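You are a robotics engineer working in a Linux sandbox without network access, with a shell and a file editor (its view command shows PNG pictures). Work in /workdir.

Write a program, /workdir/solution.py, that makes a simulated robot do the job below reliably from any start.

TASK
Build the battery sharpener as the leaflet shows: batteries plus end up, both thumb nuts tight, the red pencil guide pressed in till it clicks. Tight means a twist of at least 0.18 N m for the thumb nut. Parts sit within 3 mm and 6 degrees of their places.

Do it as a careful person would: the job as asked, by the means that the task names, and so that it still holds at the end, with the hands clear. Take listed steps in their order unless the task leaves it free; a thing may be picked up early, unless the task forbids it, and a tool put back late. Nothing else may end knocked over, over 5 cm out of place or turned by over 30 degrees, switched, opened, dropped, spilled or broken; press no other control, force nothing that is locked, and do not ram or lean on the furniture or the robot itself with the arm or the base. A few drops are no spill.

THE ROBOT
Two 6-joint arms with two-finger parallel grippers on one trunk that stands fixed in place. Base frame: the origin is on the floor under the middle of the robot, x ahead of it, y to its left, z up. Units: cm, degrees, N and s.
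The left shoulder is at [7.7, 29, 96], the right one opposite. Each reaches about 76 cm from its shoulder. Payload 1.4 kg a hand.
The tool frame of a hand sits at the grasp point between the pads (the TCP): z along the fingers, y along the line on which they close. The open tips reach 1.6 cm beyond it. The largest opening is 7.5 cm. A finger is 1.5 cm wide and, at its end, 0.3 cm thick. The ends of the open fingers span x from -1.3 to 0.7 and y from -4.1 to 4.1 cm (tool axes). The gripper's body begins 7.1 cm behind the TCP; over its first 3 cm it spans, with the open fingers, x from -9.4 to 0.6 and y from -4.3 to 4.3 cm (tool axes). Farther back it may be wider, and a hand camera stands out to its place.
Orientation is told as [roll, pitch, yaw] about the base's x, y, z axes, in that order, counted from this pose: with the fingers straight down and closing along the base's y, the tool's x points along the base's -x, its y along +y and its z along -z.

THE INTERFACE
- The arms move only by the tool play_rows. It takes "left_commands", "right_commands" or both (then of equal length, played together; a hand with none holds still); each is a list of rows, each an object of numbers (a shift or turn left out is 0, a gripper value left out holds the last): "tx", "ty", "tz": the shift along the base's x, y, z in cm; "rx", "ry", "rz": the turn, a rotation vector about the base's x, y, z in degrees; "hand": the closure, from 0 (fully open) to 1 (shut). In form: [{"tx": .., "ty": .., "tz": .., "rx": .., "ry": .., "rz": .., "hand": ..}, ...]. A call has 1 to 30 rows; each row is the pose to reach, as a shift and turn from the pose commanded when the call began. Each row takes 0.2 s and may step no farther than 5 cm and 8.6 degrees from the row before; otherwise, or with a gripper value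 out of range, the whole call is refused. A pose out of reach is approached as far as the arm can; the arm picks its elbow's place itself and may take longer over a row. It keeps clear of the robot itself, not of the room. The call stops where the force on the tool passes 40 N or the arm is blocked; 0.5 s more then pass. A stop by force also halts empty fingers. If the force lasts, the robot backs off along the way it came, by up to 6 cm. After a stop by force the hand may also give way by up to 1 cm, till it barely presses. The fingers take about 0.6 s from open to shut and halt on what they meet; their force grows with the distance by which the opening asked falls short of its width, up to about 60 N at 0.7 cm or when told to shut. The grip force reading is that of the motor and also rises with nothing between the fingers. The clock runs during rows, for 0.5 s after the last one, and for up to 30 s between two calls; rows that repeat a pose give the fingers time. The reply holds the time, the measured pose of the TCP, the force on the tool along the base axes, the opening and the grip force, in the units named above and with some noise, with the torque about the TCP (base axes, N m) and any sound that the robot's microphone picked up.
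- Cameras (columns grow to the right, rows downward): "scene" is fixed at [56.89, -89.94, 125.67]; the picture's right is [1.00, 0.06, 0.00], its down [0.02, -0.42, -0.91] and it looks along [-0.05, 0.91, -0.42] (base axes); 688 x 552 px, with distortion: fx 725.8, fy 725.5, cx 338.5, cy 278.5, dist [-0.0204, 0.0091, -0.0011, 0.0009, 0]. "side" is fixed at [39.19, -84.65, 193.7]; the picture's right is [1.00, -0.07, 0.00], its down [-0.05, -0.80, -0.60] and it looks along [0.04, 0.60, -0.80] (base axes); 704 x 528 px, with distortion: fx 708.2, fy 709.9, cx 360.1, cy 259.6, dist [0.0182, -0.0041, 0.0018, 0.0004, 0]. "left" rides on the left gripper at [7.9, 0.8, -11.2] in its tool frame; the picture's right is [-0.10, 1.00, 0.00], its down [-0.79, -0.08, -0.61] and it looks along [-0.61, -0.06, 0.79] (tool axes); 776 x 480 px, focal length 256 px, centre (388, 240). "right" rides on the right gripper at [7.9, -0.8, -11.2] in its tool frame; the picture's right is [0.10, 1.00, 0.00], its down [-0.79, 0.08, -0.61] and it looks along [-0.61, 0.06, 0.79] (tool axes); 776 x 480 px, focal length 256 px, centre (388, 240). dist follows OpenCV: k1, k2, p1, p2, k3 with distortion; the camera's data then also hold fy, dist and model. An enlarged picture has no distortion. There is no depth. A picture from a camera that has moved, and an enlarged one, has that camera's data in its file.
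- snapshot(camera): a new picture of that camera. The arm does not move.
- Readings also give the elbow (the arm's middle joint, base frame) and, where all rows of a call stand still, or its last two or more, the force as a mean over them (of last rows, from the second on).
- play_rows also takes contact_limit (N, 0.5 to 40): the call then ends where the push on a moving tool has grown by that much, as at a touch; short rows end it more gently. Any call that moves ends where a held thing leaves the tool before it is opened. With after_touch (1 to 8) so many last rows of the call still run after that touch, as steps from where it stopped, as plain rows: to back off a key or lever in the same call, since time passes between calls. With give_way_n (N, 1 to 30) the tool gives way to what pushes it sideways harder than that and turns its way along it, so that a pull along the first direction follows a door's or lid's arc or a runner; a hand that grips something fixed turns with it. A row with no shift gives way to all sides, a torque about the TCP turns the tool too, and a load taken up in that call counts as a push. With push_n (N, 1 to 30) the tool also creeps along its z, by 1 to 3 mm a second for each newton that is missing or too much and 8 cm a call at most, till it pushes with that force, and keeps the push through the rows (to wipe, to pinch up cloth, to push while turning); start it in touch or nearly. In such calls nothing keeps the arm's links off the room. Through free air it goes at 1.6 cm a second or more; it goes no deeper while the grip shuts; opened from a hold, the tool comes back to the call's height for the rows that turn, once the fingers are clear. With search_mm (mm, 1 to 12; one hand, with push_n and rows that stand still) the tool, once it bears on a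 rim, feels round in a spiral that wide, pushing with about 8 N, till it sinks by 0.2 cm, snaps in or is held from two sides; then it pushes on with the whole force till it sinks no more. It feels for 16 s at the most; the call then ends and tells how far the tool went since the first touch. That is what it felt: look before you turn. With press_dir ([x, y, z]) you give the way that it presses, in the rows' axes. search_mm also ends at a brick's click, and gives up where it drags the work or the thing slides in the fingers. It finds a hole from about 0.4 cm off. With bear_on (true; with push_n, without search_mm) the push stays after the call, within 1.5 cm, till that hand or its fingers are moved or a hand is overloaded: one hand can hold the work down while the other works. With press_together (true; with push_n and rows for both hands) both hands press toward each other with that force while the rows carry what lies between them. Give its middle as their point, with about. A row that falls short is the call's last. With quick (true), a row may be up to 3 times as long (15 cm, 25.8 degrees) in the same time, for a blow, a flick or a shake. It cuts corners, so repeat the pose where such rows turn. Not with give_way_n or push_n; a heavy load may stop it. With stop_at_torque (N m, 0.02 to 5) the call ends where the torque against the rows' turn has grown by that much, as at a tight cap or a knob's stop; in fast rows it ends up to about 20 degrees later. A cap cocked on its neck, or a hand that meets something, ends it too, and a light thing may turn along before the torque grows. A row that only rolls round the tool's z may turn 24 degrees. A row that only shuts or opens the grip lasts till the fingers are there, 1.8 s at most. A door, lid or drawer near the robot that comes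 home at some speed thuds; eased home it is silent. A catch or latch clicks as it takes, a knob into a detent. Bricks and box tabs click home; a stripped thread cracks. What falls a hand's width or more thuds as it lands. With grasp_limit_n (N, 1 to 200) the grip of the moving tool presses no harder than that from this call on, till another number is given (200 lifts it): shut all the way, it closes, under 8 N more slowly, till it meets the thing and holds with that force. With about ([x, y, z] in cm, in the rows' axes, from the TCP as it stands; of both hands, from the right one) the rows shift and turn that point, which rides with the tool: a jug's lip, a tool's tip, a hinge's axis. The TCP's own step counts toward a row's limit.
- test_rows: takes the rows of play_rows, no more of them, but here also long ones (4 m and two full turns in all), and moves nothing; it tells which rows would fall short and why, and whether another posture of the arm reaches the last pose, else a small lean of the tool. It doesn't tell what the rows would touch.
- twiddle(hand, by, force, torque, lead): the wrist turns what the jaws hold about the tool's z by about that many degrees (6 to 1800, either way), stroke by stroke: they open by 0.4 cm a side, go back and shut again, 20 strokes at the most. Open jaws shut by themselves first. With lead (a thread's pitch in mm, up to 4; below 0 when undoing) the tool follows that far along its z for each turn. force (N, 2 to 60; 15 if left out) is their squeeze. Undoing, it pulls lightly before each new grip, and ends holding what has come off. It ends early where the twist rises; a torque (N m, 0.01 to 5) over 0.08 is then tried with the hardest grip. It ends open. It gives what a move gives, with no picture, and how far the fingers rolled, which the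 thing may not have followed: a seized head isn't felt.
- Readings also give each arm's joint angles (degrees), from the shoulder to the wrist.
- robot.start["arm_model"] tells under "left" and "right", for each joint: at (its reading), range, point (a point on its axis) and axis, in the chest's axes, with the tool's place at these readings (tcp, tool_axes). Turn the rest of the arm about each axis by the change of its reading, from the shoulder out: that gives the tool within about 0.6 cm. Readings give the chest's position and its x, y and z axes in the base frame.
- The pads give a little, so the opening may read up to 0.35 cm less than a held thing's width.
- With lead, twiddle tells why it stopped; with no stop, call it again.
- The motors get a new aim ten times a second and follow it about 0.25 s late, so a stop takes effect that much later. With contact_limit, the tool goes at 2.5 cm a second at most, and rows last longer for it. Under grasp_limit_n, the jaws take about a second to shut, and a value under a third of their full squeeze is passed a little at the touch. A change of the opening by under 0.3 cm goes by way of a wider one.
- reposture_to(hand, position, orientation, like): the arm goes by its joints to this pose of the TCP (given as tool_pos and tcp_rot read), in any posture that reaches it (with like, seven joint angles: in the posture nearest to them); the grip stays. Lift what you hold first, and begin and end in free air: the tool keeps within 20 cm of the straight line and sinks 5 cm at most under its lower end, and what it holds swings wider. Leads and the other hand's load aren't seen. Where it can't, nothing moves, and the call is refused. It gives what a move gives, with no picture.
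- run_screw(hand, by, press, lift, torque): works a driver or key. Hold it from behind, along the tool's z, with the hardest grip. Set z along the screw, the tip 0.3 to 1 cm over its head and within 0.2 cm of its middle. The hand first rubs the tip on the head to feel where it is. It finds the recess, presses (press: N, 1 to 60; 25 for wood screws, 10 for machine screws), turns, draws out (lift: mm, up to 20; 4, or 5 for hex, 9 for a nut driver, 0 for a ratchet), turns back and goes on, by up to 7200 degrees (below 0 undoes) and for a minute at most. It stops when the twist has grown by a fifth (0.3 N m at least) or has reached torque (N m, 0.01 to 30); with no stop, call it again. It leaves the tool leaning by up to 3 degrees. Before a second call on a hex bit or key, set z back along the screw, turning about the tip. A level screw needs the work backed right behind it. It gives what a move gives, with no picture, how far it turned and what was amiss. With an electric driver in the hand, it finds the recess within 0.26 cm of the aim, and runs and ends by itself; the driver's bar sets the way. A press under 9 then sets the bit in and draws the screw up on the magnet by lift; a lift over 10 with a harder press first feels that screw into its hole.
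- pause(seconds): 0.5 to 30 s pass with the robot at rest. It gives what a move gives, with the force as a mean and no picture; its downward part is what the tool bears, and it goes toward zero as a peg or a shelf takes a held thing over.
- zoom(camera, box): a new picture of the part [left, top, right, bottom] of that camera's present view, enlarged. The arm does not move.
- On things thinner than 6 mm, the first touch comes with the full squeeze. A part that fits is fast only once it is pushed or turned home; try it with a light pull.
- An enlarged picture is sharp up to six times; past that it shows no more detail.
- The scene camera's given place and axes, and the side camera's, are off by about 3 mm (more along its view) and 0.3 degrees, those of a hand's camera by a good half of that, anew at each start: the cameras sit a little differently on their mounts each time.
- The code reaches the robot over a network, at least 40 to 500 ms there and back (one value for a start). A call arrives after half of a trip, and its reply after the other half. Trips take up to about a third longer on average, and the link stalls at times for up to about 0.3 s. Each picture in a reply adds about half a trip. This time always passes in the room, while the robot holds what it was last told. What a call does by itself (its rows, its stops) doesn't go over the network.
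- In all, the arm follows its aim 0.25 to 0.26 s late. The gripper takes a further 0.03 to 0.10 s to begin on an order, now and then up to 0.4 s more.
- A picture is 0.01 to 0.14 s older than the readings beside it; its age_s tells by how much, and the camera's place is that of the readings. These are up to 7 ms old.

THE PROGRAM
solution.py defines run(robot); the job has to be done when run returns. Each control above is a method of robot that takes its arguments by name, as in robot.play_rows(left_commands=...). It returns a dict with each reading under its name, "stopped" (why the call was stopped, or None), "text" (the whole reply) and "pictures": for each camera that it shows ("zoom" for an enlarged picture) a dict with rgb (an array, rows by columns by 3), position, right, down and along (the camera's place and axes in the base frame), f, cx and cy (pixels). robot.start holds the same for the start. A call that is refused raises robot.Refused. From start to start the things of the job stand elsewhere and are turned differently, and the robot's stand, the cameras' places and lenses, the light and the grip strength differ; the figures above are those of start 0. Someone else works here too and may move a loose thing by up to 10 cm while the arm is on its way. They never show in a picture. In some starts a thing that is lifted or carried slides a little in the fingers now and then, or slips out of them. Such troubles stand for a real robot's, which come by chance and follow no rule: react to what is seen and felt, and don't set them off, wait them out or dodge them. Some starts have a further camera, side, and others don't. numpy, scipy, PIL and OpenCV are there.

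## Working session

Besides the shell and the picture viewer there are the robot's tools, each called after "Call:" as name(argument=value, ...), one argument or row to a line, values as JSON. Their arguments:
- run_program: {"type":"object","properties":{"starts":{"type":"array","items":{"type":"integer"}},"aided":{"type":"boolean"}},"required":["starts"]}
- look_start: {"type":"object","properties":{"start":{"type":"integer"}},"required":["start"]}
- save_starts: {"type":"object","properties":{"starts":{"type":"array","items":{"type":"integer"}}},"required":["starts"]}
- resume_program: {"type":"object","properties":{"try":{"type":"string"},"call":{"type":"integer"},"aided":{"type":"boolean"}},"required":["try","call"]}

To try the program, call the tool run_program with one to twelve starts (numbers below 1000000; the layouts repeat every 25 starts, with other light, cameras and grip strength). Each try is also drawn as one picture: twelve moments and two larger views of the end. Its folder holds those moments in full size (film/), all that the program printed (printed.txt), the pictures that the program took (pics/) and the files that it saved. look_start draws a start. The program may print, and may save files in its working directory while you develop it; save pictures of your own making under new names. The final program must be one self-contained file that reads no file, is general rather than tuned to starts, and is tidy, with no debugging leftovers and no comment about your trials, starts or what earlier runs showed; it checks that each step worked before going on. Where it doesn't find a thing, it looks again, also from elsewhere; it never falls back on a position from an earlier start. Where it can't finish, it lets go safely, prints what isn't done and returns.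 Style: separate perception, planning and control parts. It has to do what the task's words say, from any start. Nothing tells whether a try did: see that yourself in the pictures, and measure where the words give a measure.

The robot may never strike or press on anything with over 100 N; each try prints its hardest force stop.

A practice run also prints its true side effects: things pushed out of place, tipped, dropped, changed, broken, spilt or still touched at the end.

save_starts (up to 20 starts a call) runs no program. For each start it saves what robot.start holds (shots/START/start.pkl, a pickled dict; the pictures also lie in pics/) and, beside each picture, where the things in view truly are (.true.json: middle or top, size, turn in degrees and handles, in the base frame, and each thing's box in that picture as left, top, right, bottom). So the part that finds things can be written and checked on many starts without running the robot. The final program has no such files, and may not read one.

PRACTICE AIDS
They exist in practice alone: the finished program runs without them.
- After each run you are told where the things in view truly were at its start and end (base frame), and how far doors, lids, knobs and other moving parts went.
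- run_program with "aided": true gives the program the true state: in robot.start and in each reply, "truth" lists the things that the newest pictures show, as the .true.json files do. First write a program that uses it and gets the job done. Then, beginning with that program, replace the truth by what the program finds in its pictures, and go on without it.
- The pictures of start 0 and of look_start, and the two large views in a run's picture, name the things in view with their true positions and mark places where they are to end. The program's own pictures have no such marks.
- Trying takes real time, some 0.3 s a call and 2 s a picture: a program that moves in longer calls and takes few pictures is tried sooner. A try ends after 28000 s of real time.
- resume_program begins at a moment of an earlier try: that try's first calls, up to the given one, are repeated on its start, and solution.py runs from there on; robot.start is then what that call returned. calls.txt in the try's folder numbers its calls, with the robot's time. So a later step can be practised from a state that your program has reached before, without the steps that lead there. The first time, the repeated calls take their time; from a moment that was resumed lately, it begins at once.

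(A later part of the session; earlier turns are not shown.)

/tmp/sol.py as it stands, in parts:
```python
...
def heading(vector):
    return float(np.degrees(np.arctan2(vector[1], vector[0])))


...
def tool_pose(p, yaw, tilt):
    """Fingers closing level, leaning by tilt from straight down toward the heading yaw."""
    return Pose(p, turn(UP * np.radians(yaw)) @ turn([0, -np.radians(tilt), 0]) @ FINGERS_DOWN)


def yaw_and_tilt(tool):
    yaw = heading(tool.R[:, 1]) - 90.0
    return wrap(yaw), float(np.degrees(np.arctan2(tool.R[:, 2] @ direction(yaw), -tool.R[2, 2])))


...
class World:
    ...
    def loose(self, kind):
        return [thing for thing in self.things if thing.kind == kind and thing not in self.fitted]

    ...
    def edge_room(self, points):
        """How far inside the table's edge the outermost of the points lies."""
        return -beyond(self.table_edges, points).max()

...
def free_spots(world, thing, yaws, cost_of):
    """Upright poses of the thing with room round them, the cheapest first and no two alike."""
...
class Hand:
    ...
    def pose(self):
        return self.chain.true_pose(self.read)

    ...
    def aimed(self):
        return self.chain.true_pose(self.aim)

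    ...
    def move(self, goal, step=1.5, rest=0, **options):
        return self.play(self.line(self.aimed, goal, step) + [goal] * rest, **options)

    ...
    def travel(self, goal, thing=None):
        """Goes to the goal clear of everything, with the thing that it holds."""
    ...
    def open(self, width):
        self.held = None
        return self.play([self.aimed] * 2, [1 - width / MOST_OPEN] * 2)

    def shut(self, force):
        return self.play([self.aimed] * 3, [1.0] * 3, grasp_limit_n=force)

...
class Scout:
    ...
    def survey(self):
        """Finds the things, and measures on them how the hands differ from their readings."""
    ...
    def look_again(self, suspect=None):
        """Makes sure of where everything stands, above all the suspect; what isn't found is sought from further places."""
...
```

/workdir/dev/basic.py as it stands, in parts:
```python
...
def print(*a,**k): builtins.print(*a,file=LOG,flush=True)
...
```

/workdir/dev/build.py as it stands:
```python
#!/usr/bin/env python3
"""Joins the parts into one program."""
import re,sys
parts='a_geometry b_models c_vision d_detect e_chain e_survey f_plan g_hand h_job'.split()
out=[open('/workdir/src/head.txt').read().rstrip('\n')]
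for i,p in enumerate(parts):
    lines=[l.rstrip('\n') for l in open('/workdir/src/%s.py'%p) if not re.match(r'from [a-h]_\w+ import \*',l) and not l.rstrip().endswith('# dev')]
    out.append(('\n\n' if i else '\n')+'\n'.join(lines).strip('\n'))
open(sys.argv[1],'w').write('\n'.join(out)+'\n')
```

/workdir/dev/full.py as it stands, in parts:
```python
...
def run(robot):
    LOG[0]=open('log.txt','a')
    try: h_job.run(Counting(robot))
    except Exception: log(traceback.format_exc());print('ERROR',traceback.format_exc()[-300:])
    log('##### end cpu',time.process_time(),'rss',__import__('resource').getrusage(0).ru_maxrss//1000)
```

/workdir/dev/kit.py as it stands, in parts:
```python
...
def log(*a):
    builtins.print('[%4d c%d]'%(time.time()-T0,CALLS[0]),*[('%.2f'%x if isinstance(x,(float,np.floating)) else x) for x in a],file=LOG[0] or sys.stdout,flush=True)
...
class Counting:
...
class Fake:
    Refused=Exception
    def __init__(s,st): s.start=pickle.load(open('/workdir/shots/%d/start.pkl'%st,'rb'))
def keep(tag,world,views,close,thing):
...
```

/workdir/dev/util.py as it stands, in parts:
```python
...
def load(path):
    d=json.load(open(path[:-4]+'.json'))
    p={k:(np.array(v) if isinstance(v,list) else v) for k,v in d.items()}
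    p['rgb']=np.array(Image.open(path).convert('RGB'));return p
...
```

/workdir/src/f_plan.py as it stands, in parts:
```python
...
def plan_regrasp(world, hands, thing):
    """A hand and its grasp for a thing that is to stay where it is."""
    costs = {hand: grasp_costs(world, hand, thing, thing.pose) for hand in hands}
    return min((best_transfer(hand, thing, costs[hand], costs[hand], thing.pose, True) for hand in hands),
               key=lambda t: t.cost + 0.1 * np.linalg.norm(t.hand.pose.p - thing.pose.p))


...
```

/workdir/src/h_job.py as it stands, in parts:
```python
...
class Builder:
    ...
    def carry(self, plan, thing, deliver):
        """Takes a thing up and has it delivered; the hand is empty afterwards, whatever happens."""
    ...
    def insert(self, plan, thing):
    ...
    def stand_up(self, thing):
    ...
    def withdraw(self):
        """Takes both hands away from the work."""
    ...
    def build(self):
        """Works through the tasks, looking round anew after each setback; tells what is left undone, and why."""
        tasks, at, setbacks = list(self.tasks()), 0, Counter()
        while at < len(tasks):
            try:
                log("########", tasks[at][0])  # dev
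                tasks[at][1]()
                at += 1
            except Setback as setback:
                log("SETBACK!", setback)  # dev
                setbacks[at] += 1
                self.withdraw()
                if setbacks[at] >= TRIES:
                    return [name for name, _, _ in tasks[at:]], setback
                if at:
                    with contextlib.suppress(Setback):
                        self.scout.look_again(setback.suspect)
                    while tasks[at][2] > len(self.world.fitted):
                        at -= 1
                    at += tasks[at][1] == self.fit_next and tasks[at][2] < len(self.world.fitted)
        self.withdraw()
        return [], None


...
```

```bash
cd /workdir; cat src/c_vision.py; cat src/head.txt; ls; ls runs/024_start10 runs/024_start10/ov | head -30
```

```text
from b_models import *
# ======================================================================================
# Perception, part 1: laying the edges of a model on those of a picture
# ======================================================================================


def camera_pose(picture):
    return Pose(picture["position"], proper(np.transpose([picture["right"], picture["down"], picture["along"]])))


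class View:
    """A picture with its pinhole camera; screens are convex things that may hide the scene."""

    def __init__(self, rgb, focal, centre, pose, screens=()):
        self.rgb, self.focal, self.centre, self.pose, self.screens = rgb, focal, np.array(centre), pose, screens
        self.size = np.array(rgb.shape[1::-1])

    @classmethod
    def of(cls, picture, pose=None, screens=()):
        rgb, focal, centre = np.ascontiguousarray(picture["rgb"]), picture["f"], (picture["cx"], picture["cy"])
        if picture.get("dist") is not None:
            lens = np.array([[focal, 0, centre[0]], [0, picture["fy"], centre[1]], [0, 0, 1]])
            plain = np.array([[focal, 0, centre[0]], [0, focal, centre[1]], [0, 0, 1]])
            rgb = cv2.undistort(rgb, lens, np.array(picture["dist"], float), None, plain)
        return cls(rgb, focal, centre, pose or camera_pose(picture), screens)

    def place(self, pose):
        """Puts the camera right; the screens go with it."""
        move = pose @ self.pose.inverse()
        self.pose, self.screens = pose, [screen.at(move) for screen in self.screens]

    def project(self, points):
        """Pixel coordinates and depths."""
        local = (np.asarray(points) - self.pose.p) @ self.pose.R
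        return self.focal * local[..., :2] / np.maximum(local[..., 2:], 1e-3) + self.centre - 0.5, local[..., 2]

    def rays(self, pixels):
        return np.c_[(pixels + 0.5 - self.centre) / self.focal, np.ones(len(pixels))] @ self.pose.R.T

    def shows(self, pixels, depths, border=3):
        return (depths > 2) & (pixels > border).all(-1) & (pixels < self.size - 1 - border).all(-1)

    def scale_at(self, point):
        """Pixels to a cm."""
        return self.focal / max(2.0, (point - self.pose.p) @ self.pose.R[:, 2])

    @functools.lru_cache(4)
    def slopes(self, blur):
        """Colour gradients along x and along y, relative to the local brightness."""
        soft = cv2.GaussianBlur(self.rgb.astype(np.float32), (0, 0), blur)
        grey = cv2.transform(soft, np.full((1, 3), 1 / 3))
        level = (cv2.GaussianBlur(grey, (0, 0), 3 * blur) + 20) / float(1.25 * np.hypot(blur, 0.8))
        tone = cv2.transform(soft, 1.5 * np.eye(3) - 0.5 / 3)
        step = np.array([[-1, 0, 1]], np.float32)
        return [cv2.filter2D(tone, -1, kernel) / level[..., None] for kernel in (step, step.T)]


def pick_pixels(image, pixels):
    """Bilinear samples of an image at a 2-d array of pixel coordinates."""
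    pixels = np.ascontiguousarray(pixels, np.float32)
    return cv2.remap(image, pixels, None, cv2.INTER_LINEAR, borderMode=cv2.BORDER_REPLICATE)


def line_points(a, b, step):
    a, b = np.array(a, float), np.array(b, float)
    count = int(np.clip(np.linalg.norm(b - a) / step, 2, 40))
    return a + np.outer((np.arange(count) + 0.7) / (count + 0.4), b - a), np.tile(unit(b - a), (count, 1))


def ring_points(radius, angles, z):
    return np.c_[radius * np.cos(angles), radius * np.sin(angles), np.full(len(angles), z)]


def edge_points(edge, eye, step):
    """Points and tangents along a model edge, as seen from eye."""
    if isinstance(edge, Line):
        return line_points(edge.a, edge.b, step)
    if isinstance(edge, Rim):
        count = int(np.clip(2 * np.pi * edge.radius / step, 10, 72))
        angles = (np.arange(count) + 0.5) * 2 * np.pi / count
        return ring_points(edge.radius, angles, edge.z) + (edge.x, edge.y, 0), ring_points(1, angles + np.pi / 2, 0)
    if isinstance(edge, Flanks):
        toward = eye[:2] - (edge.x, edge.y)
        aside = np.arccos(min(1.0, edge.radius / np.linalg.norm(toward)))
        left, right = ring_points(edge.radius, np.arctan2(toward[1], toward[0]) + np.array([aside, -aside]), 0)
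        low, high = np.array([edge.x, edge.y, edge.z0]), np.array([edge.x, edge.y, edge.z1])
        pair = line_points(left + low, left + high, step), line_points(right + high, right + low, step)
        return tuple(np.vstack(part) for part in zip(*pair))
    pitch = 2 * np.pi / edge.count
    angles = np.arange(edge.count) * pitch
    corners = [ring_points(radius, angles + share * pitch / 2, edge.z) for radius, share in (
        (edge.root, -edge.root_share), (edge.tip, -edge.tip_share), (edge.tip, edge.tip_share), (edge.root, edge.root_share))]
    starts, ends = np.vstack(corners[:3]), np.vstack(corners[1:])
    return (starts + ends) / 2, (ends - starts) / np.linalg.norm(ends - starts, axis=1, keepdims=True)


def slab_span(origin, rays, low, high):
    rays = np.where(np.abs(rays) < 1e-9, 1e-9, rays)
    a, b = (low - origin) / rays, (high - origin) / rays
    return np.minimum(a, b), np.maximum(a, b)


def disc_span(origin, rays, radius):
    a, b = (rays * rays).sum(1) + 1e-12, rays @ origin
    square = b * b - a * (origin @ origin - radius * radius)
    root = np.sqrt(np.maximum(square, 0))
    return np.where(square > 0, (-b - root) / a, np.inf), np.where(square > 0, (-b + root) / a, -np.inf)


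def first_hit(solid, origin, rays, shrink=0.0):
    """Multiple of each ray at which it enters the solid; infinite where it misses."""
    near, far = slab_span(origin[2], rays[:, 2], solid.z0 + shrink, solid.z1 - shrink)
    flat = origin[:2] - (solid.x, solid.y)
    if isinstance(solid, Box):
        spans = [slab_span(flat[k], rays[:, k], shrink - half, half - shrink) for k, half in enumerate(solid[:2])]
    else:
        spans = [disc_span(flat, rays[:, :2], solid.radius - shrink)]
    for a, b in spans:
        near, far = np.maximum(near, a), np.minimum(far, b)
    if isinstance(solid, Tube) and solid.bore:
        a, b = disc_span(flat, rays[:, :2], solid.bore + shrink)
        near = np.where((near >= a) & (near <= b), b, near)
    return np.where((near < far) & (near > 0), near, np.inf)


def hidden_from(eye, points, bodies, screens=(), shrink=0.06):
    """Which points are hidden by the bodies or the screens."""
    rays = points - eye
    lengths = (rays * rays).sum(1)
    hidden = np.zeros(len(points), bool)
    for body in bodies:
        middle, radius = ball_round(body.kind)
        toward = body.pose(middle) - eye
        nearest = np.clip(rays @ toward / lengths, 0, 1)
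        close = np.flatnonzero(nearest * (nearest * lengths - 2 * rays @ toward) + toward @ toward < radius ** 2)
        if len(close):
            origin, local = (eye - body.pose.p) @ body.pose.R, rays[close] @ body.pose.R
            for solid in body.shape.solids:
                hidden[close] |= first_hit(solid, origin, local, shrink) < 1
    for planes in (screen.faces for screen in screens):
        along, room = rays @ planes[:, :3].T, -(planes[:, :3] @ eye + planes[:, 3])
        steps = room / np.where(np.abs(along) < 1e-9, 1e-9, along)
        near, far = np.where(along < 0, steps, 0).max(1), np.where(along >= 0, steps, 1).min(1)
        hidden |= near < np.minimum(far, 1)
    return hidden


Outline = namedtuple("Outline", "points pixels normals pulls labels scales")


def outline(view, bodies, others, pivot, spacing=5.0):
    """Visible edge points of the bodies; pulls are the pixels that a twist moves each across its edge."""
    points, tangents, labels = [], [], []
    for body in bodies:
        eye, step = body.pose.inverse()(view.pose.p), spacing / view.scale_at(body.pose.p)
        for edge in body.shape.edges:
            local, along = edge_points(edge, eye, step)
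            labels.append(np.full(len(local), len(labels)))
            points.append(body.pose(local))
            tangents.append(along @ body.pose.R.T)
    points, tangents, labels = np.vstack(points), np.vstack(tangents), np.concatenate(labels)
    pixels, depths = view.project(points)
    keep = np.flatnonzero(view.shows(pixels, depths))
    keep = keep[~hidden_from(view.pose.p, points[keep], [*bodies, *others], view.screens)]
    points, pixels, depths = points[keep], pixels[keep], depths[keep]
    along = view.project(points + 0.01 * tangents[keep])[0] - pixels
    normals = np.c_[-along[:, 1], along[:, 0]] / (np.linalg.norm(along, axis=1, keepdims=True) + 1e-12)
    pull = np.c_[normals * view.focal, -(normals * (pixels - view.centre)).sum(1)] / depths[:, None] @ view.pose.R.T
    return Outline(points, pixels, normals, np.c_[pull, np.cross(points - pivot, pull)], labels[keep], view.focal / depths)


def edge_strength(view, pixels, normals, blur):
    """Colour step across and along the edges at a 2-d array of pixels, one row for each normal."""
    x, y = (pick_pixels(slopes, pixels) for slopes in view.slopes(blur))
    nx, ny = normals.astype(np.float32).T[:, :, None, None]
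    return np.linalg.norm(x * nx + y * ny, axis=2), np.linalg.norm(x * ny - y * nx, axis=2)


def edge_peaks(view, line, reach):
    """Offsets and weights of the picture's edges along each normal of an outline."""
    steps = np.arange(-reach - 1, reach + 2)
    across, along = edge_strength(view, line.pixels[:, None] + line.normals[:, None] * steps[:, None], line.normals,
                                  1.0 if reach < 11 else 2.0)
    before, peak, after = across[:, :-2], across[:, 1:-1], across[:, 2:]
    offsets = steps[1:-1] + np.clip(0.5 * (before - after) / np.minimum(before - 2 * peak + after, -1e-6), -0.5, 0.5)
    real = (peak > before) & (peak >= after) & (along[:, 1:-1] < 0.6 * peak)
    return offsets, np.where(real, peak ** 2 / (peak ** 2 + 0.12 ** 2), 0)


def information_of(spread, axes):
    """The 6 x 6 information of six expected errors along and about these axes."""
    axes = np.kron(np.eye(2), axes)
    return axes @ np.diag(np.array(spread, float) ** -2) @ axes.T


Fit = namedtuple("Fit", "move information quality count")


def fit_edges(views, bodies, others, spread, reaches=(8, 4, 3), start=None):
    """The rigid move of the bodies that lays their edges on the pictures'.

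    spread holds the six expected errors along and about the room's axes, or their 6 x 6
    information. Each model edge may be a little off by itself.
    """
    pivot = bodies[0].pose.p
    prior = information_of(spread, np.eye(3)) if np.ndim(spread) == 1 else spread
    twist = np.zeros(6) if start is None else np.array(start, float)
    for reach in reaches:
        moved = [body.at(body.pose.moved(twist, pivot)) for body in bodies]
        seen = [(view, outline(view, moved, others, pivot + twist[:3])) for view in views]
        seen = [(view, line) for view, line in seen if len(line.points) > 3]
        if not seen:
            return Fit(Pose(), np.zeros((6, 6)), 0.0, 0)
        offsets, strengths = map(np.vstack, zip(*[edge_peaks(view, line, reach + 1) for view, line in seen]))
        pulls = np.vstack([line.pulls for _, line in seen])
        labels = np.concatenate([line.labels + 1000 * i for i, (_, line) in enumerate(seen)])
        members = (labels[:, None] == np.unique(labels)).astype(float)
        slack = np.hypot(0.25, 0.004 * np.concatenate([line.scales for _, line in seen]))
        design = np.c_[pulls, members * slack[:, None]]
        step = np.zeros(design.shape[1])
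        for width in np.geomspace(0.6 * reach, max(0.8, 0.2 * reach), 6):
            votes = (strengths * np.exp(-0.5 * ((offsets - (design @ step)[:, None]) / width) ** 2)) ** 2
            total = votes.sum(1)
            targets, found = (votes * offsets).sum(1) / (total + 1e-12), total / (total + 0.1)
            weighted = design.T * found / width ** 2
            normal = weighted @ design + np.diag(np.r_[np.zeros(6), np.ones(len(step) - 6)])
            normal[:6, :6] += prior
            step = np.linalg.solve(normal, weighted @ targets - np.r_[prior @ twist, np.zeros(len(step) - 6)])
        twist = twist + step[:6]
    information = np.linalg.inv(np.linalg.inv(normal)[:6, :6]) - prior
    return Fit(Pose().moved(twist, pivot), information, float(found.mean()), len(found))


def best_shift(view, bodies, others, radius):
    """The twist across the line of sight, within radius cm, that best lays the bodies on edges."""
    pivot = bodies[0].pose.p
    line = outline(view, bodies, others, pivot, spacing=8.0)
    if len(line.points) < 4:
        return np.zeros(6)
    scale = view.scale_at(pivot)
    stride = max(1.0, radius * scale / 20)
    steps = np.arange(-20, 21) * stride
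    shifts = np.array([s for s in itertools.product(steps, steps) if np.hypot(*s) <= radius * scale + 1])
    across, along = edge_strength(view, line.pixels[:, None] + shifts * (line.scales / scale)[:, None, None],
                                  line.normals, 1.0 if stride < 1.8 else 2.0)
    strength = np.maximum(across - along, 0)
    scores = (strength / (strength + 0.2)).mean(0) * (1 - 0.15 * (shifts ** 2).sum(1) / (radius * scale + 1) ** 2)
    return np.r_[view.pose.R[:, :2] @ shifts[scores.argmax()] / scale, 0, 0, 0]


Sighting = namedtuple("Sighting", "pose quality count information")


def sight(views, bodies, others, spread, radius=0.0):
    """Where the first of these bodies, which move as one, is seen; it is sought within radius cm."""
    first = bodies[0]
    teeth = [edge.count for edge in first.shape.edges if isinstance(edge, Teeth)]
    starts = [(np.zeros(6), (6, 4, 3))]
    if radius:
        starts.append((best_shift(views[0], bodies, others, radius), (14, 8, 4, 3)))
    fit = max((fit_edges(views, bodies, others, spread, reaches, start) for start, reaches in starts), key=lambda f: f.quality)
    pose = fit.move @ first.pose
    if teeth:
        phases = [pose @ upright((0, 0, 0), share * 360 / teeth[0]) for share in (0, 0.25, -0.25, 0.5)]
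        fit, pose = max(((fit_edges(views, [first.at(phase)], others, spread, (5, 3)), phase) for phase in phases),
                        key=lambda pair: pair[0].quality)
        pose = fit.move @ pose
    return Sighting(pose, fit.quality, fit.count, fit.information)


def fit_mount(view, opening):
    """The camera's pose on the gripper, from a view of the open fingers that is posed in the tool's frame."""
    fingers = [Body("fingertip", Pose((0, sign * opening / 2, 0), np.diag([1, sign, 1]))) for sign in (1, -1)]
    prior = information_of((0.2, 0.2, 0.4, 0.003, 0.003, 0.003), view.pose.R)
    starts = [np.r_[view.pose.R @ shift, 0, 0, 0] for shift in itertools.product((-0.2, 0.2), (-0.15, 0.15), (-0.3, 0.3))]
    fit = max((fit_edges([view], fingers, [], prior, (14, 8, 4, 3), start) for start in starts), key=lambda f: f.quality)
    return fit.move.inverse() @ view.pose, fit.quality
"""Builds the battery sharpener.

The parts are found with all cameras, and the hands' errors are measured on them. Then each part
is taken up, lined up with its seat by the hand's camera, worked down and checked. The thumb nuts
are run down and tightened against a torque stop, and the pencil guide is pressed till it clicks.
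"""
dev
log.txt
pics
runs
shots
solution.py
src
start0
runs/024_start10:
calls.txt
film
film.png
log.txt
ov
pics
printed.txt
solution.py

runs/024_start10/ov:
001_stock.jpg
002_shot.jpg
003_shot.jpg
004_shot.jpg
005_shot.jpg
006_shot.jpg
007_shot.jpg
008_stock.jpg
009_shot.jpg
010_shot.jpg
011_shot.jpg
012_shot.jpg
013_shot.jpg
014_shot.jpg
015_shot.jpg
016_shot.jpg
017_shot.jpg
018_shot.jpg
019_stand_base.jpg
```

```bash
cd /workdir; cat > dev/drop.py <<'E'
"""Practice of the recovery: parts are let fall on purpose, then sought and stood up."""
from kit import *
import kit,traceback,h_job
from h_job import *
def which(robot):
    for st in range(13):
        s=pickle.load(open('/workdir/shots/%d/start.pkl'%st,'rb'))
        if np.allclose(s['left_tool_pos'],robot.start['left_tool_pos'],atol=0.1) and np.allclose(s['right_tool_pos'],robot.start['right_tool_pos'],atol=0.1) and np.allclose(s['pictures']['scene']['position'],robot.start['pictures']['scene']['position'],atol=0.1): return st
def truth(b,thing,tag):
    T=[t for cam in b.scout.cameras for t in b.robot.snapshot(camera=cam).get('truth',[]) if t['name']==thing.kind]
    T=sorted(T,key=lambda t:np.linalg.norm(np.array(t['centre'])-thing.middle))[:1]
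    log('TRUTH',tag,thing.kind,'belief',thing.middle,'lean',thing.pose.lean,'head',heading(thing.pose.R[:,2]),'|',[{k:v for k,v in t.items() if k not in('name','box','handles')} for t in T])
def test(b,kind,height,lean):
    world=b.world;thing=world.loose(kind)[0]
    log('######## drop',kind,height,lean)
    plan=plan_regrasp(world,b.hands,thing)
    if plan.grasp is None: return log('no grasp')
    def drop(plan,thing):
        hand=plan.hand
        yaw,tilt=yaw_and_tilt(hand.aimed)
        spot=next(free_spots(world,thing,[0],lambda s:np.linalg.norm(s.p-thing.pose.p)+0.5*abs(np.linalg.norm((s.p-hand.chain.foot)[:2])-40)-0.7*min(world.edge_room(s.p[None]),14)))
        hand.travel(tool_pose((*spot.p[:2],hand.aimed.p[2]+height),heading(spot.p-hand.chain.foot),tilt+(lean if tilt<20 else -lean)),thing)
        held=hand.held;hand.open(hand.opening+1.5);hand.move(hand.aimed,rest=3);hand.held=held;hand.shut(30)
    try: b.carry(plan,thing,drop)
    except Setback as s:
        b.withdraw();b.scout.look_again(s.suspect)
    truth(b,thing,'found')
    for _ in range(3):
        if not thing.fallen: break
        try: b.stand_up(thing)
        except Setback as s:
            log('SETBACK!',s);b.withdraw();b.scout.look_again(s.suspect);truth(b,thing,'again')
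    b.withdraw();truth(b,thing,'end')
PLAN={}
def run(robot):
    LOG[0]=open('log.txt','a')
    try:
        todo=PLAN.get(which(robot))
        if todo is None: h_job.run(Counting(robot))
        else:
            b=Builder(Counting(robot));b.scout.survey()
            for t in todo:
                try: test(b,*t)
                except Exception: log(traceback.format_exc());b.withdraw()
    except Exception: log(traceback.format_exc());print('ERROR',traceback.format_exc()[-300:])
    log('##### end cpu',time.process_time(),'rss',__import__('resource').getrusage(0).ru_maxrss//1000)
E
cat > solution.py <<'E'
import sys;sys.path.insert(0,'/workdir/dev')
from drop import *
PLAN.update({0:[('battery',10,20),('spacer',10,30),('thumb nut',10,45)],
 2:[('cutter head',10,20),('pencil guide',10,45),('battery',14,5)],
 3:[('motor',8,20),('shavings cup',8,45),('spacer',14,5)],
 4:[('idler gear',14,5),('drive gear',14,5),('ring gear',14,5),('thumb nut',14,5),('pencil guide',14,5)]})
E
cd dev && python3 -c "
from drop import *
for st in (0,2,3,4): print(which(Fake(st)))
"; cd ..; python3 dev/build.py /tmp/sol.py; python3 -m pyflakes /tmp/sol.py 2>&1 | head; python3 - <<'E'
import json,glob
print(json.load(open(glob.glob('/workdir/shots/0/pics/*.true.json')[0]))['things'][:2])
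E
```

```text
0
2
3
4
python3.13: No module named pyflakes
[{'name': 'sharpener base', 'centre': [44.9, 5.2, 80.0], 'size': [19.0, 10.0, 12.1], 'yaw': -24.0, 'tilt': 0, 'foot_top_z': [74.0, 86.1], 'box': [305, 209, 406, 286]}, {'name': 'drive gear', 'centre': [24.8, 8.6, 75.7], 'size': [4.9, 4.9, 3.5], 'yaw': -75.0, 'tilt': 0, 'foot_top_z': [74.0, 77.5], 'box': [248, 237, 273, 259]}]
```

Call:
run_program(
  starts=[0,4],
  aided=true,
)

```text
start 0: the program ran to its end; ended at 676 s after 274 calls; force stops 2, the hardest at 40 N; side effects: bs nut on the floor; picture: runs/025_start0/film.png
truly, at the start (base frame, cm): sharpener base middle [44.9, 5.2, 80.0], turned -24.0 degrees; drive gear middle [24.8, 8.6, 75.7], turned -75.0 degrees; idler gear middle [23.8, 30.6, 74.8], turned -38.0 degrees; spacer middle [31.1, 3.1, 75.0], turned -38.0 degrees; spacer middle [27.8, 16.7, 75.0], turned -27.0 degrees; spacer middle [18.9, 13.0, 75.0], turned -48.0 degrees; gear deck middle [37.0, 26.9, 74.9], turned -28.0 degrees; motor middle [23.6, 39.0, 77.8], turned -38.0 degrees; cutter head middle [41.3, -13.9, 77.0], turned -19.0 degrees; shavings cup middle [51.4, -13.5, 76.7], turned -34.0 degrees; ring gear middle [61.2, -24.9, 74.7], turned -29.0 degrees; battery middle [59.3, 7.2, 76.5], turned -16.0 degrees; battery middle [64.2, 1.7, 76.5], turned -25.0 degrees; sharpener hood middle [75.8, -6.5, 79.4], turned -39.0 degrees; thumb nut middle [63.5, -17.2, 74.7], turned -19.0 degrees; thumb nut middle [70.2, -18.5, 74.7], turned -36.0 degrees
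truly, at the end (base frame, cm): sharpener base middle [44.9, 5.2, 80.0], turned -24.0 degrees; drive gear middle [24.8, 8.6, 75.7], turned -75.0 degrees; idler gear middle [23.8, 30.6, 74.8], turned -38.0 degrees; spacer middle [31.1, 3.1, 75.0], turned -38.0 degrees; spacer middle [27.5, 19.2, 75.0], turned -45.0 degrees; spacer middle [18.9, 13.0, 75.0], turned -48.0 degrees; gear deck middle [37.0, 26.9, 74.9], turned -28.0 degrees; motor middle [23.6, 39.0, 77.8], turned -38.0 degrees; cutter head middle [41.3, -13.9, 77.0], turned -19.0 degrees; shavings cup middle [51.4, -13.5, 76.7], turned -34.0 degrees; ring gear middle [61.2, -24.9, 74.7], turned -29.0 degrees; battery middle [46.2, 23.8, 76.5], turned -162.0 degrees; battery middle [64.2, 1.7, 76.5], turned -25.0 degrees; sharpener hood middle [75.8, -6.5, 79.4], turned -39.0 degrees; thumb nut middle [63.5, -17.2, 74.7], turned -19.0 degrees; pencil guide middle [19.2, 23.9, 75.0], turned -75.0 degrees

start 4: the program ran to its end; ended at 670 s after 267 calls; force stops 0; side effects: none; picture: runs/025_start4/film.png
truly, at the start (base frame, cm): sharpener base middle [48.8, 5.3, 80.0], turned -61.0 degrees; drive gear middle [27.3, 12.7, 75.7], turned -26.0 degrees; idler gear middle [21.5, 5.9, 74.8], turned -54.0 degrees; spacer middle [37.9, 22.3, 75.0], turned -16.0 degrees; spacer middle [32.2, 22.5, 75.0], turned -69.0 degrees; spacer middle [23.7, 30.0, 75.0], turned -47.0 degrees; gear deck middle [39.8, 32.5, 74.9], turned -61.0 degrees; motor middle [24.1, 39.9, 77.8], turned -59.0 degrees; cutter head middle [43.7, -18.7, 77.0], turned -68.0 degrees; shavings cup middle [57.2, -20.6, 76.7], turned -59.0 degrees; ring gear middle [64.5, -30.5, 74.7], turned -26.0 degrees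; battery middle [44.0, -7.9, 76.5], turned -34.0 degrees; battery middle [58.0, -7.0, 76.5], turned -48.0 degrees; sharpener hood middle [72.0, -8.5, 79.4], turned -39.0 degrees; thumb nut middle [64.9, -17.8, 74.7], turned -45.0 degrees; thumb nut middle [70.6, -22.5, 74.7], turned -24.0 degrees
truly, at the end (base frame, cm): sharpener base middle [48.8, 5.3, 80.0], turned -61.0 degrees; drive gear middle [34.8, 3.3, 75.7], turned -31.0 degrees; idler gear middle [25.7, 5.0, 74.8], turned 150.0 degrees; spacer middle [37.9, 22.3, 75.0], turned -16.0 degrees; spacer middle [32.2, 22.5, 75.0], turned -69.0 degrees; spacer middle [23.7, 30.0, 75.0], turned -47.0 degrees; gear deck middle [39.8, 32.5, 74.9], turned -61.0 degrees; motor middle [24.1, 39.9, 77.8], turned -59.0 degrees; cutter head middle [43.7, -18.7, 77.0], turned -68.0 degrees; shavings cup middle [57.2, -20.6, 76.7], turned -59.0 degrees; ring gear middle [61.3, -28.5, 74.7], turned -26.0 degrees; battery middle [44.0, -7.9, 76.5], turned -34.0 degrees; battery middle [58.0, -7.0, 76.5], turned -48.0 degrees; sharpener hood middle [72.0, -8.5, 79.4], turned -39.0 degrees; thumb nut middle [64.9, -17.8, 74.7], turned -45.0 degrees; thumb nut middle [61.5, -14.5, 74.7], turned -28.0 degrees
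```

```bash
cd /workdir; for s in 0 4; do echo "--- $s"; grep -v "^\[.*\]    \. " runs/025_start$s/log.txt | grep -v "shot \|mount \|stock" | sed -e 's/^\[ *[0-9]* //' -e 's/  */ /g' | cut -c1-230; done
```

```text
--- 0
c54] WORLD 73.84 [('hood', 75.5, -6.5, -39), ('base', 44.4, 5.3, -24), ('leaflet', 52.0, 25.1, -48), ("leaflet's foot", 52.0, 25.1, -48), ('motor block', 23.1, 39.0, 52), ('motor', 23.1, 39.0, 52), ('battery', 58.9, 7.3, 0), ('bat
c54] ######## drop battery 10 20
c57] standing battery q 0.66 338 shift [ 0.03 0.02 -0.04] lean 0.62 19
c61] standing battery q 0.72 332 shift [-0. -0.02 -0.13] lean 0.61 20
c65] held battery q 0.78 243 change [-0.05 -0.03 0.02 0.02 -0.14 -0.03] pinch [ 1. -0. 2.77] 21
c69] SETBACK the battery slipped out of the hand
c86] doubt battery 0.41 3.90
c86] seek battery 0.00 -> 0.41 [53.09 10.23 73.84] [48.5 11. 73.84] 0.00
c86] seek battery 90.00 -> 0.66 [53.09 10.23 73.84] [48. 11.5 73.84] 170.00
c101] seek battery 0.00 -> 0.45 [48. 11.5 73.84] [48. 12. 73.84] 0.00
c101] seek battery 90.00 -> 0.64 [48. 11.5 73.84] [48.5 11.5 73.84] 180.00
c101] rest battery 90.00 180.00 [48.5 11.5 75.15] 1.40 [0.67 0.61 0.73 0.72 0.7 ]
c101] rest battery 90.00 -0.00 [48.5 11.5 75.15] 0.90 [0.37 0.6 0.32 0.31 0.27]
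c101] inspect battery 90.00 [48.5 11.5 75.15] [23, 24, 25, 26, 27]
c101] AGAIN [] [] [28, 29, 30, 31]
c103] TRUTH found battery belief [47.71 11.87 75.15] lean 90.00 head 169.10 | [{'centre': [48.2, 11.8, 75.3], 'size': [2.6, 2.6, 5.0], 'yaw': -100.0, 'tilt': 90, 'foot_top_z': [73.8, 76.8]}]
c103] == right battery [47.25 23.17 75.15] 90.00 left 13.44 [-101. 35.] [-30. 0.]
c106] standing battery q 0.66 263 shift [ 0.16 -0.09 -0.22] lean 90.00 32
c110] standing battery q 0.67 261 shift [-0.01 -0.03 -0.25] lean 90.01 33
c114] held battery q 0.71 245 change [-0.12 0.02 0.07 0.16 0.04 0.14] pinch [-0.07 1. 0.89] 34
c116] held battery q 0.67 245 change [-0. -0. 0.04 0.22 -0.19 -0.29] pinch [-0.08 1. 0.93] 35
c121] standing battery q 0.68 270 shift [-0.56 0.29 -0.21] lean 89.80 36
c121] == right battery [45.81 23.89 73.95] 5.00 left 5.47 [-120. -25.] [30. 60.]
c124] standing battery q 0.73 267 shift [-0.01 0.02 -0.24] lean 89.42 37
c128] standing battery q 0.72 260 shift [ 0. 0.08 -0.26] lean 89.37 38
c132] held battery q 0.75 206 change [-0.04 -0.01 -0.01 -0.05 0.12 0.33] pinch [2.38 0. 1.98] 39
c135] held battery q 0.73 203 change [ 0. 0.01 0.02 0.01 0.14 -0.04] pinch [2.38 0.01 2. ] 40
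c140] standing battery q 0.69 328 shift [-0.08 -0.16 -0.13] lean 0.42 41
c146] TRUTH end battery belief [45.7 23.77 76.34] lean 0.00 head -60.94 | [{'centre': [46.2, 23.8, 76.5], 'size': [2.6, 2.6, 5.0], 'yaw': -162.0, 'tilt': 0, 'foot_top_z': [74.0, 79.0]}]
c146] ######## drop spacer 10 30
c149] standing spacer q 0.73 336 shift [ 0.13 -0.04 -0.11] lean 0.18 42
c153] standing spacer q 0.63 359 shift [-0. -0.01 -0.15] lean 0.24 43
c157] held spacer q 0.44 210 change [-0.07 0.01 0. -0.05 -0.01 0.02] pinch [-0.29 -0. 0.69] 44
c161] SETBACK the spacer slipped out of the hand
c178] doubt spacer 0.64 4.89
c178] seek spacer 0.00 -> 0.77 [29.24 15.68 73.84] [34.5 12. 73.84] 0.00
c178] seek spacer 90.00 -> 0.81 [29.24 15.68 73.84] [34.5 12. 73.84] -30.00
c194] seek spacer 0.00 -> 0.78 [34.5 12. 73.84] [34.5 12. 73.84] 0.00
c194] seek spacer 90.00 -> 0.86 [34.5 12. 73.84] [34.5 12. 73.84] -30.00
c194] rest spacer 0.00 0.00 [34.5 12. 74.84] 0.99 [0.2 0.21 0.17 0.19 0.22]
c194] rest spacer 90.00 -30.00 [34.5 12. 74.54] 1.49 [0.63 0.63 0.67 0.46 0.6 ]
c194] rest spacer 90.00 150.00 [34.5 12. 74.54] 1.52 [0.75 0.73 0.62 0.42 0.68]
c194] inspect spacer 90.00 [34.5 12. 74.54] [46, 47, 48, 49, 50]
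c194] AGAIN [] [] [51, 52, 53, 54]
c196] TRUTH found spacer belief [34.34 11.94 74.54] lean 90.00 head 161.04 | [{'centre': [34.8, 11.8, 74.7], 'size': [1.4, 1.4, 2.0], 'yaw': -109.0, 'tilt': 90, 'foot_top_z': [73.9, 75.6]}]
c196] == right spacer [26.72 19.37 74.02] 15.00 left 6.50 [-19. 45.] [-30. -30.]
c199] standing spacer q 0.65 348 shift [ 0. -0.12 -0.11] lean 90.03 55
c203] standing spacer q 0.64 353 shift [-0.12 -0.05 -0.12] lean 89.81 56
c207] held spacer q 0.57 235 change [-0.05 0.02 0.05 -0.08 0.01 -0.22] pinch [ 0.44 -0. 1.17] 57
c209] held spacer q 0.83 230 change [-0.02 0. 0.03 -0.02 0.08 -0.04] pinch [ 0.43 -0. 1.2 ] 58
c214] standing spacer q 0.78 318 shift [ 0.41 -0.13 -0.08] lean 0.56 59
c220] TRUTH end spacer belief [27.08 19.16 74.84] lean 0.00 head -15.10 | [{'centre': [27.5, 19.2, 75.0], 'size': [1.4, 1.4, 2.0], 'yaw': -45.0, 'tilt': 0, 'foot_top_z': [74.0, 76.0]}]
c220] ######## drop thumb nut 10 45
c223] standing thumb nut q 0.78 225 shift [-0.16 -0.24 -0.24] lean 0.53 60
c227] standing thumb nut q 0.73 226 shift [ 0.21 -0.08 -0.02] lean 0.19 61
c231] held thumb nut q 0.70 164 change [-0.02 0.04 -0.03 -0.43 0.28 -0.41] pinch [-0.01 -0. 0.92] 62
c235] SETBACK the thumb nut slipped out of the hand
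c253] doubt thumb nut 0.62 4.30
c253] seek thumb nut 0.00 -> 0.49 [ 49.8 -20.02 73.84] [ 60.5 -24.5 73.84] 0.00
c253] seek thumb nut 90.00 -> 0.53 [ 49.8 -20.02 73.84] [ 60.5 -24.5 73.84] 180.00
c253] seek thumb nut 180.00 -> 0.50 [ 49.8 -20.02 73.84] [ 60.5 -24.5 73.84] 0.00
c268] seek thumb nut 0.00 -> 0.52 [ 49.8 -20.02 73.84] [ 60.5 -24.5 73.84] 0.00
c268] seek thumb nut 90.00 -> 0.38 [ 49.8 -20.02 73.84] [ 51. -13.5 73.84] -60.00
c268] seek thumb nut 180.00 -> 0.46 [ 49.8 -20.02 73.84] [ 60.5 -24.5 73.84] 0.00
c268] rest thumb nut 0.00 0.00 [ 60.5 -24.5 74.58] 0.86 [0. 0.32 0. 0. 0.27]
c268] inspect thumb nut 0.00 [ 60.5 -24.5 74.58] [64, 65, 66, 67, 68]
c268] AGAIN [] [] [69, 70, 71, 72]
c270] TRUTH found thumb nut belief [ 60.71 -24.97 74.58] lean 0.00 head 0.00 | [{'centre': [63.5, -17.2, 74.7], 'size': [2.6, 2.6, 1.5], 'yaw': -19.0, 'tilt': 0, 'foot_top_z': [74.0, 75.5]}]
c274] TRUTH end thumb nut belief [ 60.71 -24.97 74.58] lean 0.00 head 0.00 | [{'centre': [63.5, -17.2, 74.7], 'size': [2.6, 2.6, 1.5], 'yaw': -19.0, 'tilt': 0, 'foot_top_z': [74.0, 75.5]}]
c274] ##### end cpu 216.47 rss 370
--- 4
c55] WORLD 73.75 [('hood', 72.0, -8.6, -39), ('base', 48.8, 5.3, -61), ('leaflet', 67.0, 14.1, -55), ("leaflet's foot", 67.0, 14.1, -55), ('motor block', 24.1, 39.8, 30), ('motor', 24.1, 39.8, 30), ('battery', 57.9, -7.1, 0), ('ba
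c55] ######## drop idler gear 14 5
c58] standing idler gear q 0.83 241 shift [ 0.1 -0.1 -0.04] lean 0.67 19
c61] standing idler gear q 0.74 273 shift [-0.01 0.02 -0.01] lean 0.65 20
c65] held idler gear q 0.79 161 change [ 0.06 -0.01 -0.07 -0.06 -0.11 -0.11] pinch [ 0.02 -0.01 1.05] 21
c69] SETBACK the idler gear slipped out of the hand
c86] doubt idler gear 0.70 4.36
c86] seek idler gear 0.00 -> 0.73 [25. 5.98 73.75] [25.5 5.5 73.75] 0.00
c86] doubt drive gear 0.59 4.25
c86] seek drive gear 0.00 -> 0.88 [27.25 12.69 73.75] [31. 6.5 73.75] 0.00
c86] AGAIN [] [] [22, 23, 24, 25]
c88] TRUTH found idler gear belief [25.5 5.5 74.59] lean 0.00 head 0.00 | [{'centre': [25.7, 5.0, 74.8], 'size': [2.7, 2.7, 1.7], 'yaw': 150.0, 'tilt': 180, 'foot_top_z': [74.0, 75.7]}]
c92] TRUTH end idler gear belief [25.5 5.5 74.59] lean 0.00 head 0.00 | [{'centre': [25.7, 5.0, 74.8], 'size': [2.7, 2.7, 1.7], 'yaw': 150.0, 'tilt': 180, 'foot_top_z': [74.0, 75.7]}]
c92] ######## drop drive gear 14 5
c95] standing drive gear q 0.78 324 shift [ 0.01 -0.04 0.06] lean 0.44 26
c98] standing drive gear q 0.74 321 shift [-0.05 0. 0.1 ] lean 0.52 27
c102] held drive gear q 0.76 219 change [-0.05 -0. 0.06 -0.02 -0.21 -0.07] pinch [-0.13 -0. 1.26] 28
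c106] SETBACK the drive gear slipped out of the hand
c122] doubt drive gear 0.69 4.55
c122] seek drive gear 0.00 -> 0.88 [32.97 5.54 73.75] [35. 3.5 73.75] 0.00
c122] AGAIN [] [] [29, 30, 31, 32]
c124] TRUTH found drive gear belief [34.82 3.27 75.5 ] lean 0.00 head 0.00 | [{'centre': [34.8, 3.3, 75.7], 'size': [4.9, 4.9, 3.5], 'yaw': -31.0, 'tilt': 0, 'foot_top_z': [74.0, 77.5]}]
c128] TRUTH end drive gear belief [34.82 3.27 75.5 ] lean 0.00 head 0.00 | [{'centre': [34.8, 3.3, 75.7], 'size': [4.9, 4.9, 3.5], 'yaw': -31.0, 'tilt': 0, 'foot_top_z': [74.0, 77.5]}]
c128] ######## drop ring gear 14 5
c131] standing ring gear q 0.81 124 shift [-0.06 0.06 -0.04] lean 0.15 33
c135] standing ring gear q 0.78 130 shift [-0.03 0.05 -0.03] lean 0.15 34
c139] held ring gear q 0.80 100 change [-0.02 -0.08 0.01 0.07 -0.22 -0.11] pinch [-0.14 -0. 0.92] 35
c143] SETBACK the ring gear slipped out of the hand
c160] doubt ring gear 0.84 3.74
c160] seek ring gear 0.00 -> 0.85 [ 60.86 -28.66 73.75] [ 61.5 -28.5 73.75] 0.00
c160] AGAIN [] [] [36, 37, 38, 39]
c162] TRUTH found ring gear belief [ 61.26 -28.67 74.45] lean 0.00 head 0.00 | [{'centre': [61.3, -28.5, 74.7], 'size': [5.6, 5.6, 1.4], 'yaw': -26.0, 'tilt': 0, 'foot_top_z': [74.0, 75.4]}]
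c166] TRUTH end ring gear belief [ 61.26 -28.67 74.45] lean 0.00 head 0.00 | [{'centre': [61.3, -28.5, 74.7], 'size': [5.6, 5.6, 1.4], 'yaw': -26.0, 'tilt': 0, 'foot_top_z': [74.0, 75.4]}]
c166] ######## drop thumb nut 14 5
c169] standing thumb nut q 0.79 225 shift [-0.02 -0.04 0.03] lean 0.22 40
c173] standing thumb nut q 0.75 229 shift [-0.01 0.06 0.02] lean 0.22 41
c177] held thumb nut q 0.74 142 change [-0.2 0.06 -0.14 0.22 0.13 0.13] pinch [-0.53 -0. 0.73] 42
c181] SETBACK the thumb nut slipped out of the hand
c198] doubt thumb nut 0.82 3.58
c198] seek thumb nut 0.00 -> 0.81 [ 61.52 -14.69 73.75] [ 61.5 -14.5 73.75] 0.00
c198] seek thumb nut 90.00 -> 0.81 [ 61.52 -14.69 73.75] [ 61.5 -15. 73.75] -30.00
c198] seek thumb nut 180.00 -> 0.81 [ 61.52 -14.69 73.75] [ 61.5 -14.5 73.75] 0.00
c213] seek thumb nut 0.00 -> 0.83 [ 61.52 -14.69 73.75] [ 61.5 -14.5 73.75] 0.00
c213] seek thumb nut 90.00 -> 0.82 [ 61.52 -14.69 73.75] [ 61.5 -15. 73.75] 120.00
c213] seek thumb nut 180.00 -> 0.83 [ 61.52 -14.69 73.75] [ 61.5 -14.5 73.75] 0.00
c213] rest thumb nut 0.00 0.00 [ 61.5 -14.5 74.49] 1.54 [0.67 0.57 0.64 0.76 0.66]
c213] rest thumb nut 90.00 120.00 [ 61.5 -15. 74.99] 0.94 [0.23 0.17 0.35 0.18 0.16]
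c213] rest thumb nut 180.00 0.00 [ 61.5 -14.5 74.49] 1.48 [0.6 0.54 0.57 0.75 0.61]
c213] rest thumb nut 90.00 -60.00 [ 61.5 -15. 74.99] 0.96 [0.2 0.18 0.66 0.16 0.14]
c213] inspect thumb nut 0.00 [ 61.5 -14.5 74.49] [44, 45, 46, 47, 48]
c213] AGAIN [] [] [49, 50, 51, 52]
c215] TRUTH found thumb nut belief [ 61.48 -14.67 74.49] lean 0.00 head 0.00 | [{'centre': [61.5, -14.5, 74.7], 'size': [2.6, 2.6, 1.5], 'yaw': -28.0, 'tilt': 0, 'foot_top_z': [74.0, 75.5]}]
c219] TRUTH end thumb nut belief [ 61.48 -14.67 74.49] lean 0.00 head 0.00 | [{'centre': [61.5, -14.5, 74.7], 'size': [2.6, 2.6, 1.5], 'yaw': -28.0, 'tilt': 0, 'foot_top_z': [74.0, 75.5]}]
c219] ######## drop pencil guide 14 5
c222] standing pencil guide q 0.84 194 shift [ 0.17 -0.48 0.17] lean 0.92 53
c230] SETBACK the pencil guide slipped out of the hand
c246] doubt pencil guide 0.79 3.50
c246] seek pencil guide 0.00 -> 0.79 [27.96 32.99 73.75] [28. 33. 73.75] 0.00
c246] seek pencil guide 65.00 -> 0.79 [27.96 32.99 73.75] [28. 33. 73.75] -100.00
c246] seek pencil guide 90.00 -> 0.79 [27.96 32.99 73.75] [28. 33. 73.75] 30.00
c246] seek pencil guide 180.00 -> 0.77 [27.96 32.99 73.75] [28. 33.5 73.75] 0.00
c261] seek pencil guide 0.00 -> 0.87 [27.96 32.99 73.75] [28. 33. 73.75] 0.00
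c261] seek pencil guide 65.00 -> 0.86 [27.96 32.99 73.75] [28. 33. 73.75] -140.00
c261] seek pencil guide 90.00 -> 0.85 [27.96 32.99 73.75] [28. 33. 73.75] 30.00
c261] seek pencil guide 180.00 -> 0.86 [27.96 32.99 73.75] [28. 33. 73.75] 0.00
c261] rest pencil guide 0.00 0.00 [28. 33. 74.7] 1.75 [0.84 0.85 0.82 0.86 0.82]
c261] rest pencil guide 65.00 -140.00 [28. 33. 75.02] 1.16 [0.22 0.33 0.21 0.33 0.24]
c261] rest pencil guide 90.00 30.00 [28. 33. 75.15] 1.10 [0.24 0.24 0.18 0.26 0.16]
c261] rest pencil guide 180.00 0.00 [28. 33. 74.7] 1.42 [0.57 0.58 0.52 0.57 0.52]
c261] rest pencil guide 65.00 40.00 [28. 33. 75.02] 0.98 [0.19 0.17 0.16 0.16 0.14]
c261] rest pencil guide 90.00 -150.00 [28. 33. 75.15] 1.10 [0.2 0.3 0.18 0.29 0.18]
c261] inspect pencil guide 0.00 [28. 33. 74.7] [55, 56, 57, 58, 59]
c261] AGAIN [] [] [60, 61, 62, 63]
c263] TRUTH found pencil guide belief [27.99 32.92 74.7 ] lean 0.00 head 0.00 | []
c267] TRUTH end pencil guide belief [27.99 32.92 74.7 ] lean 0.00 head 0.00 | []
c267] ##### end cpu 209.43 rss 350
```

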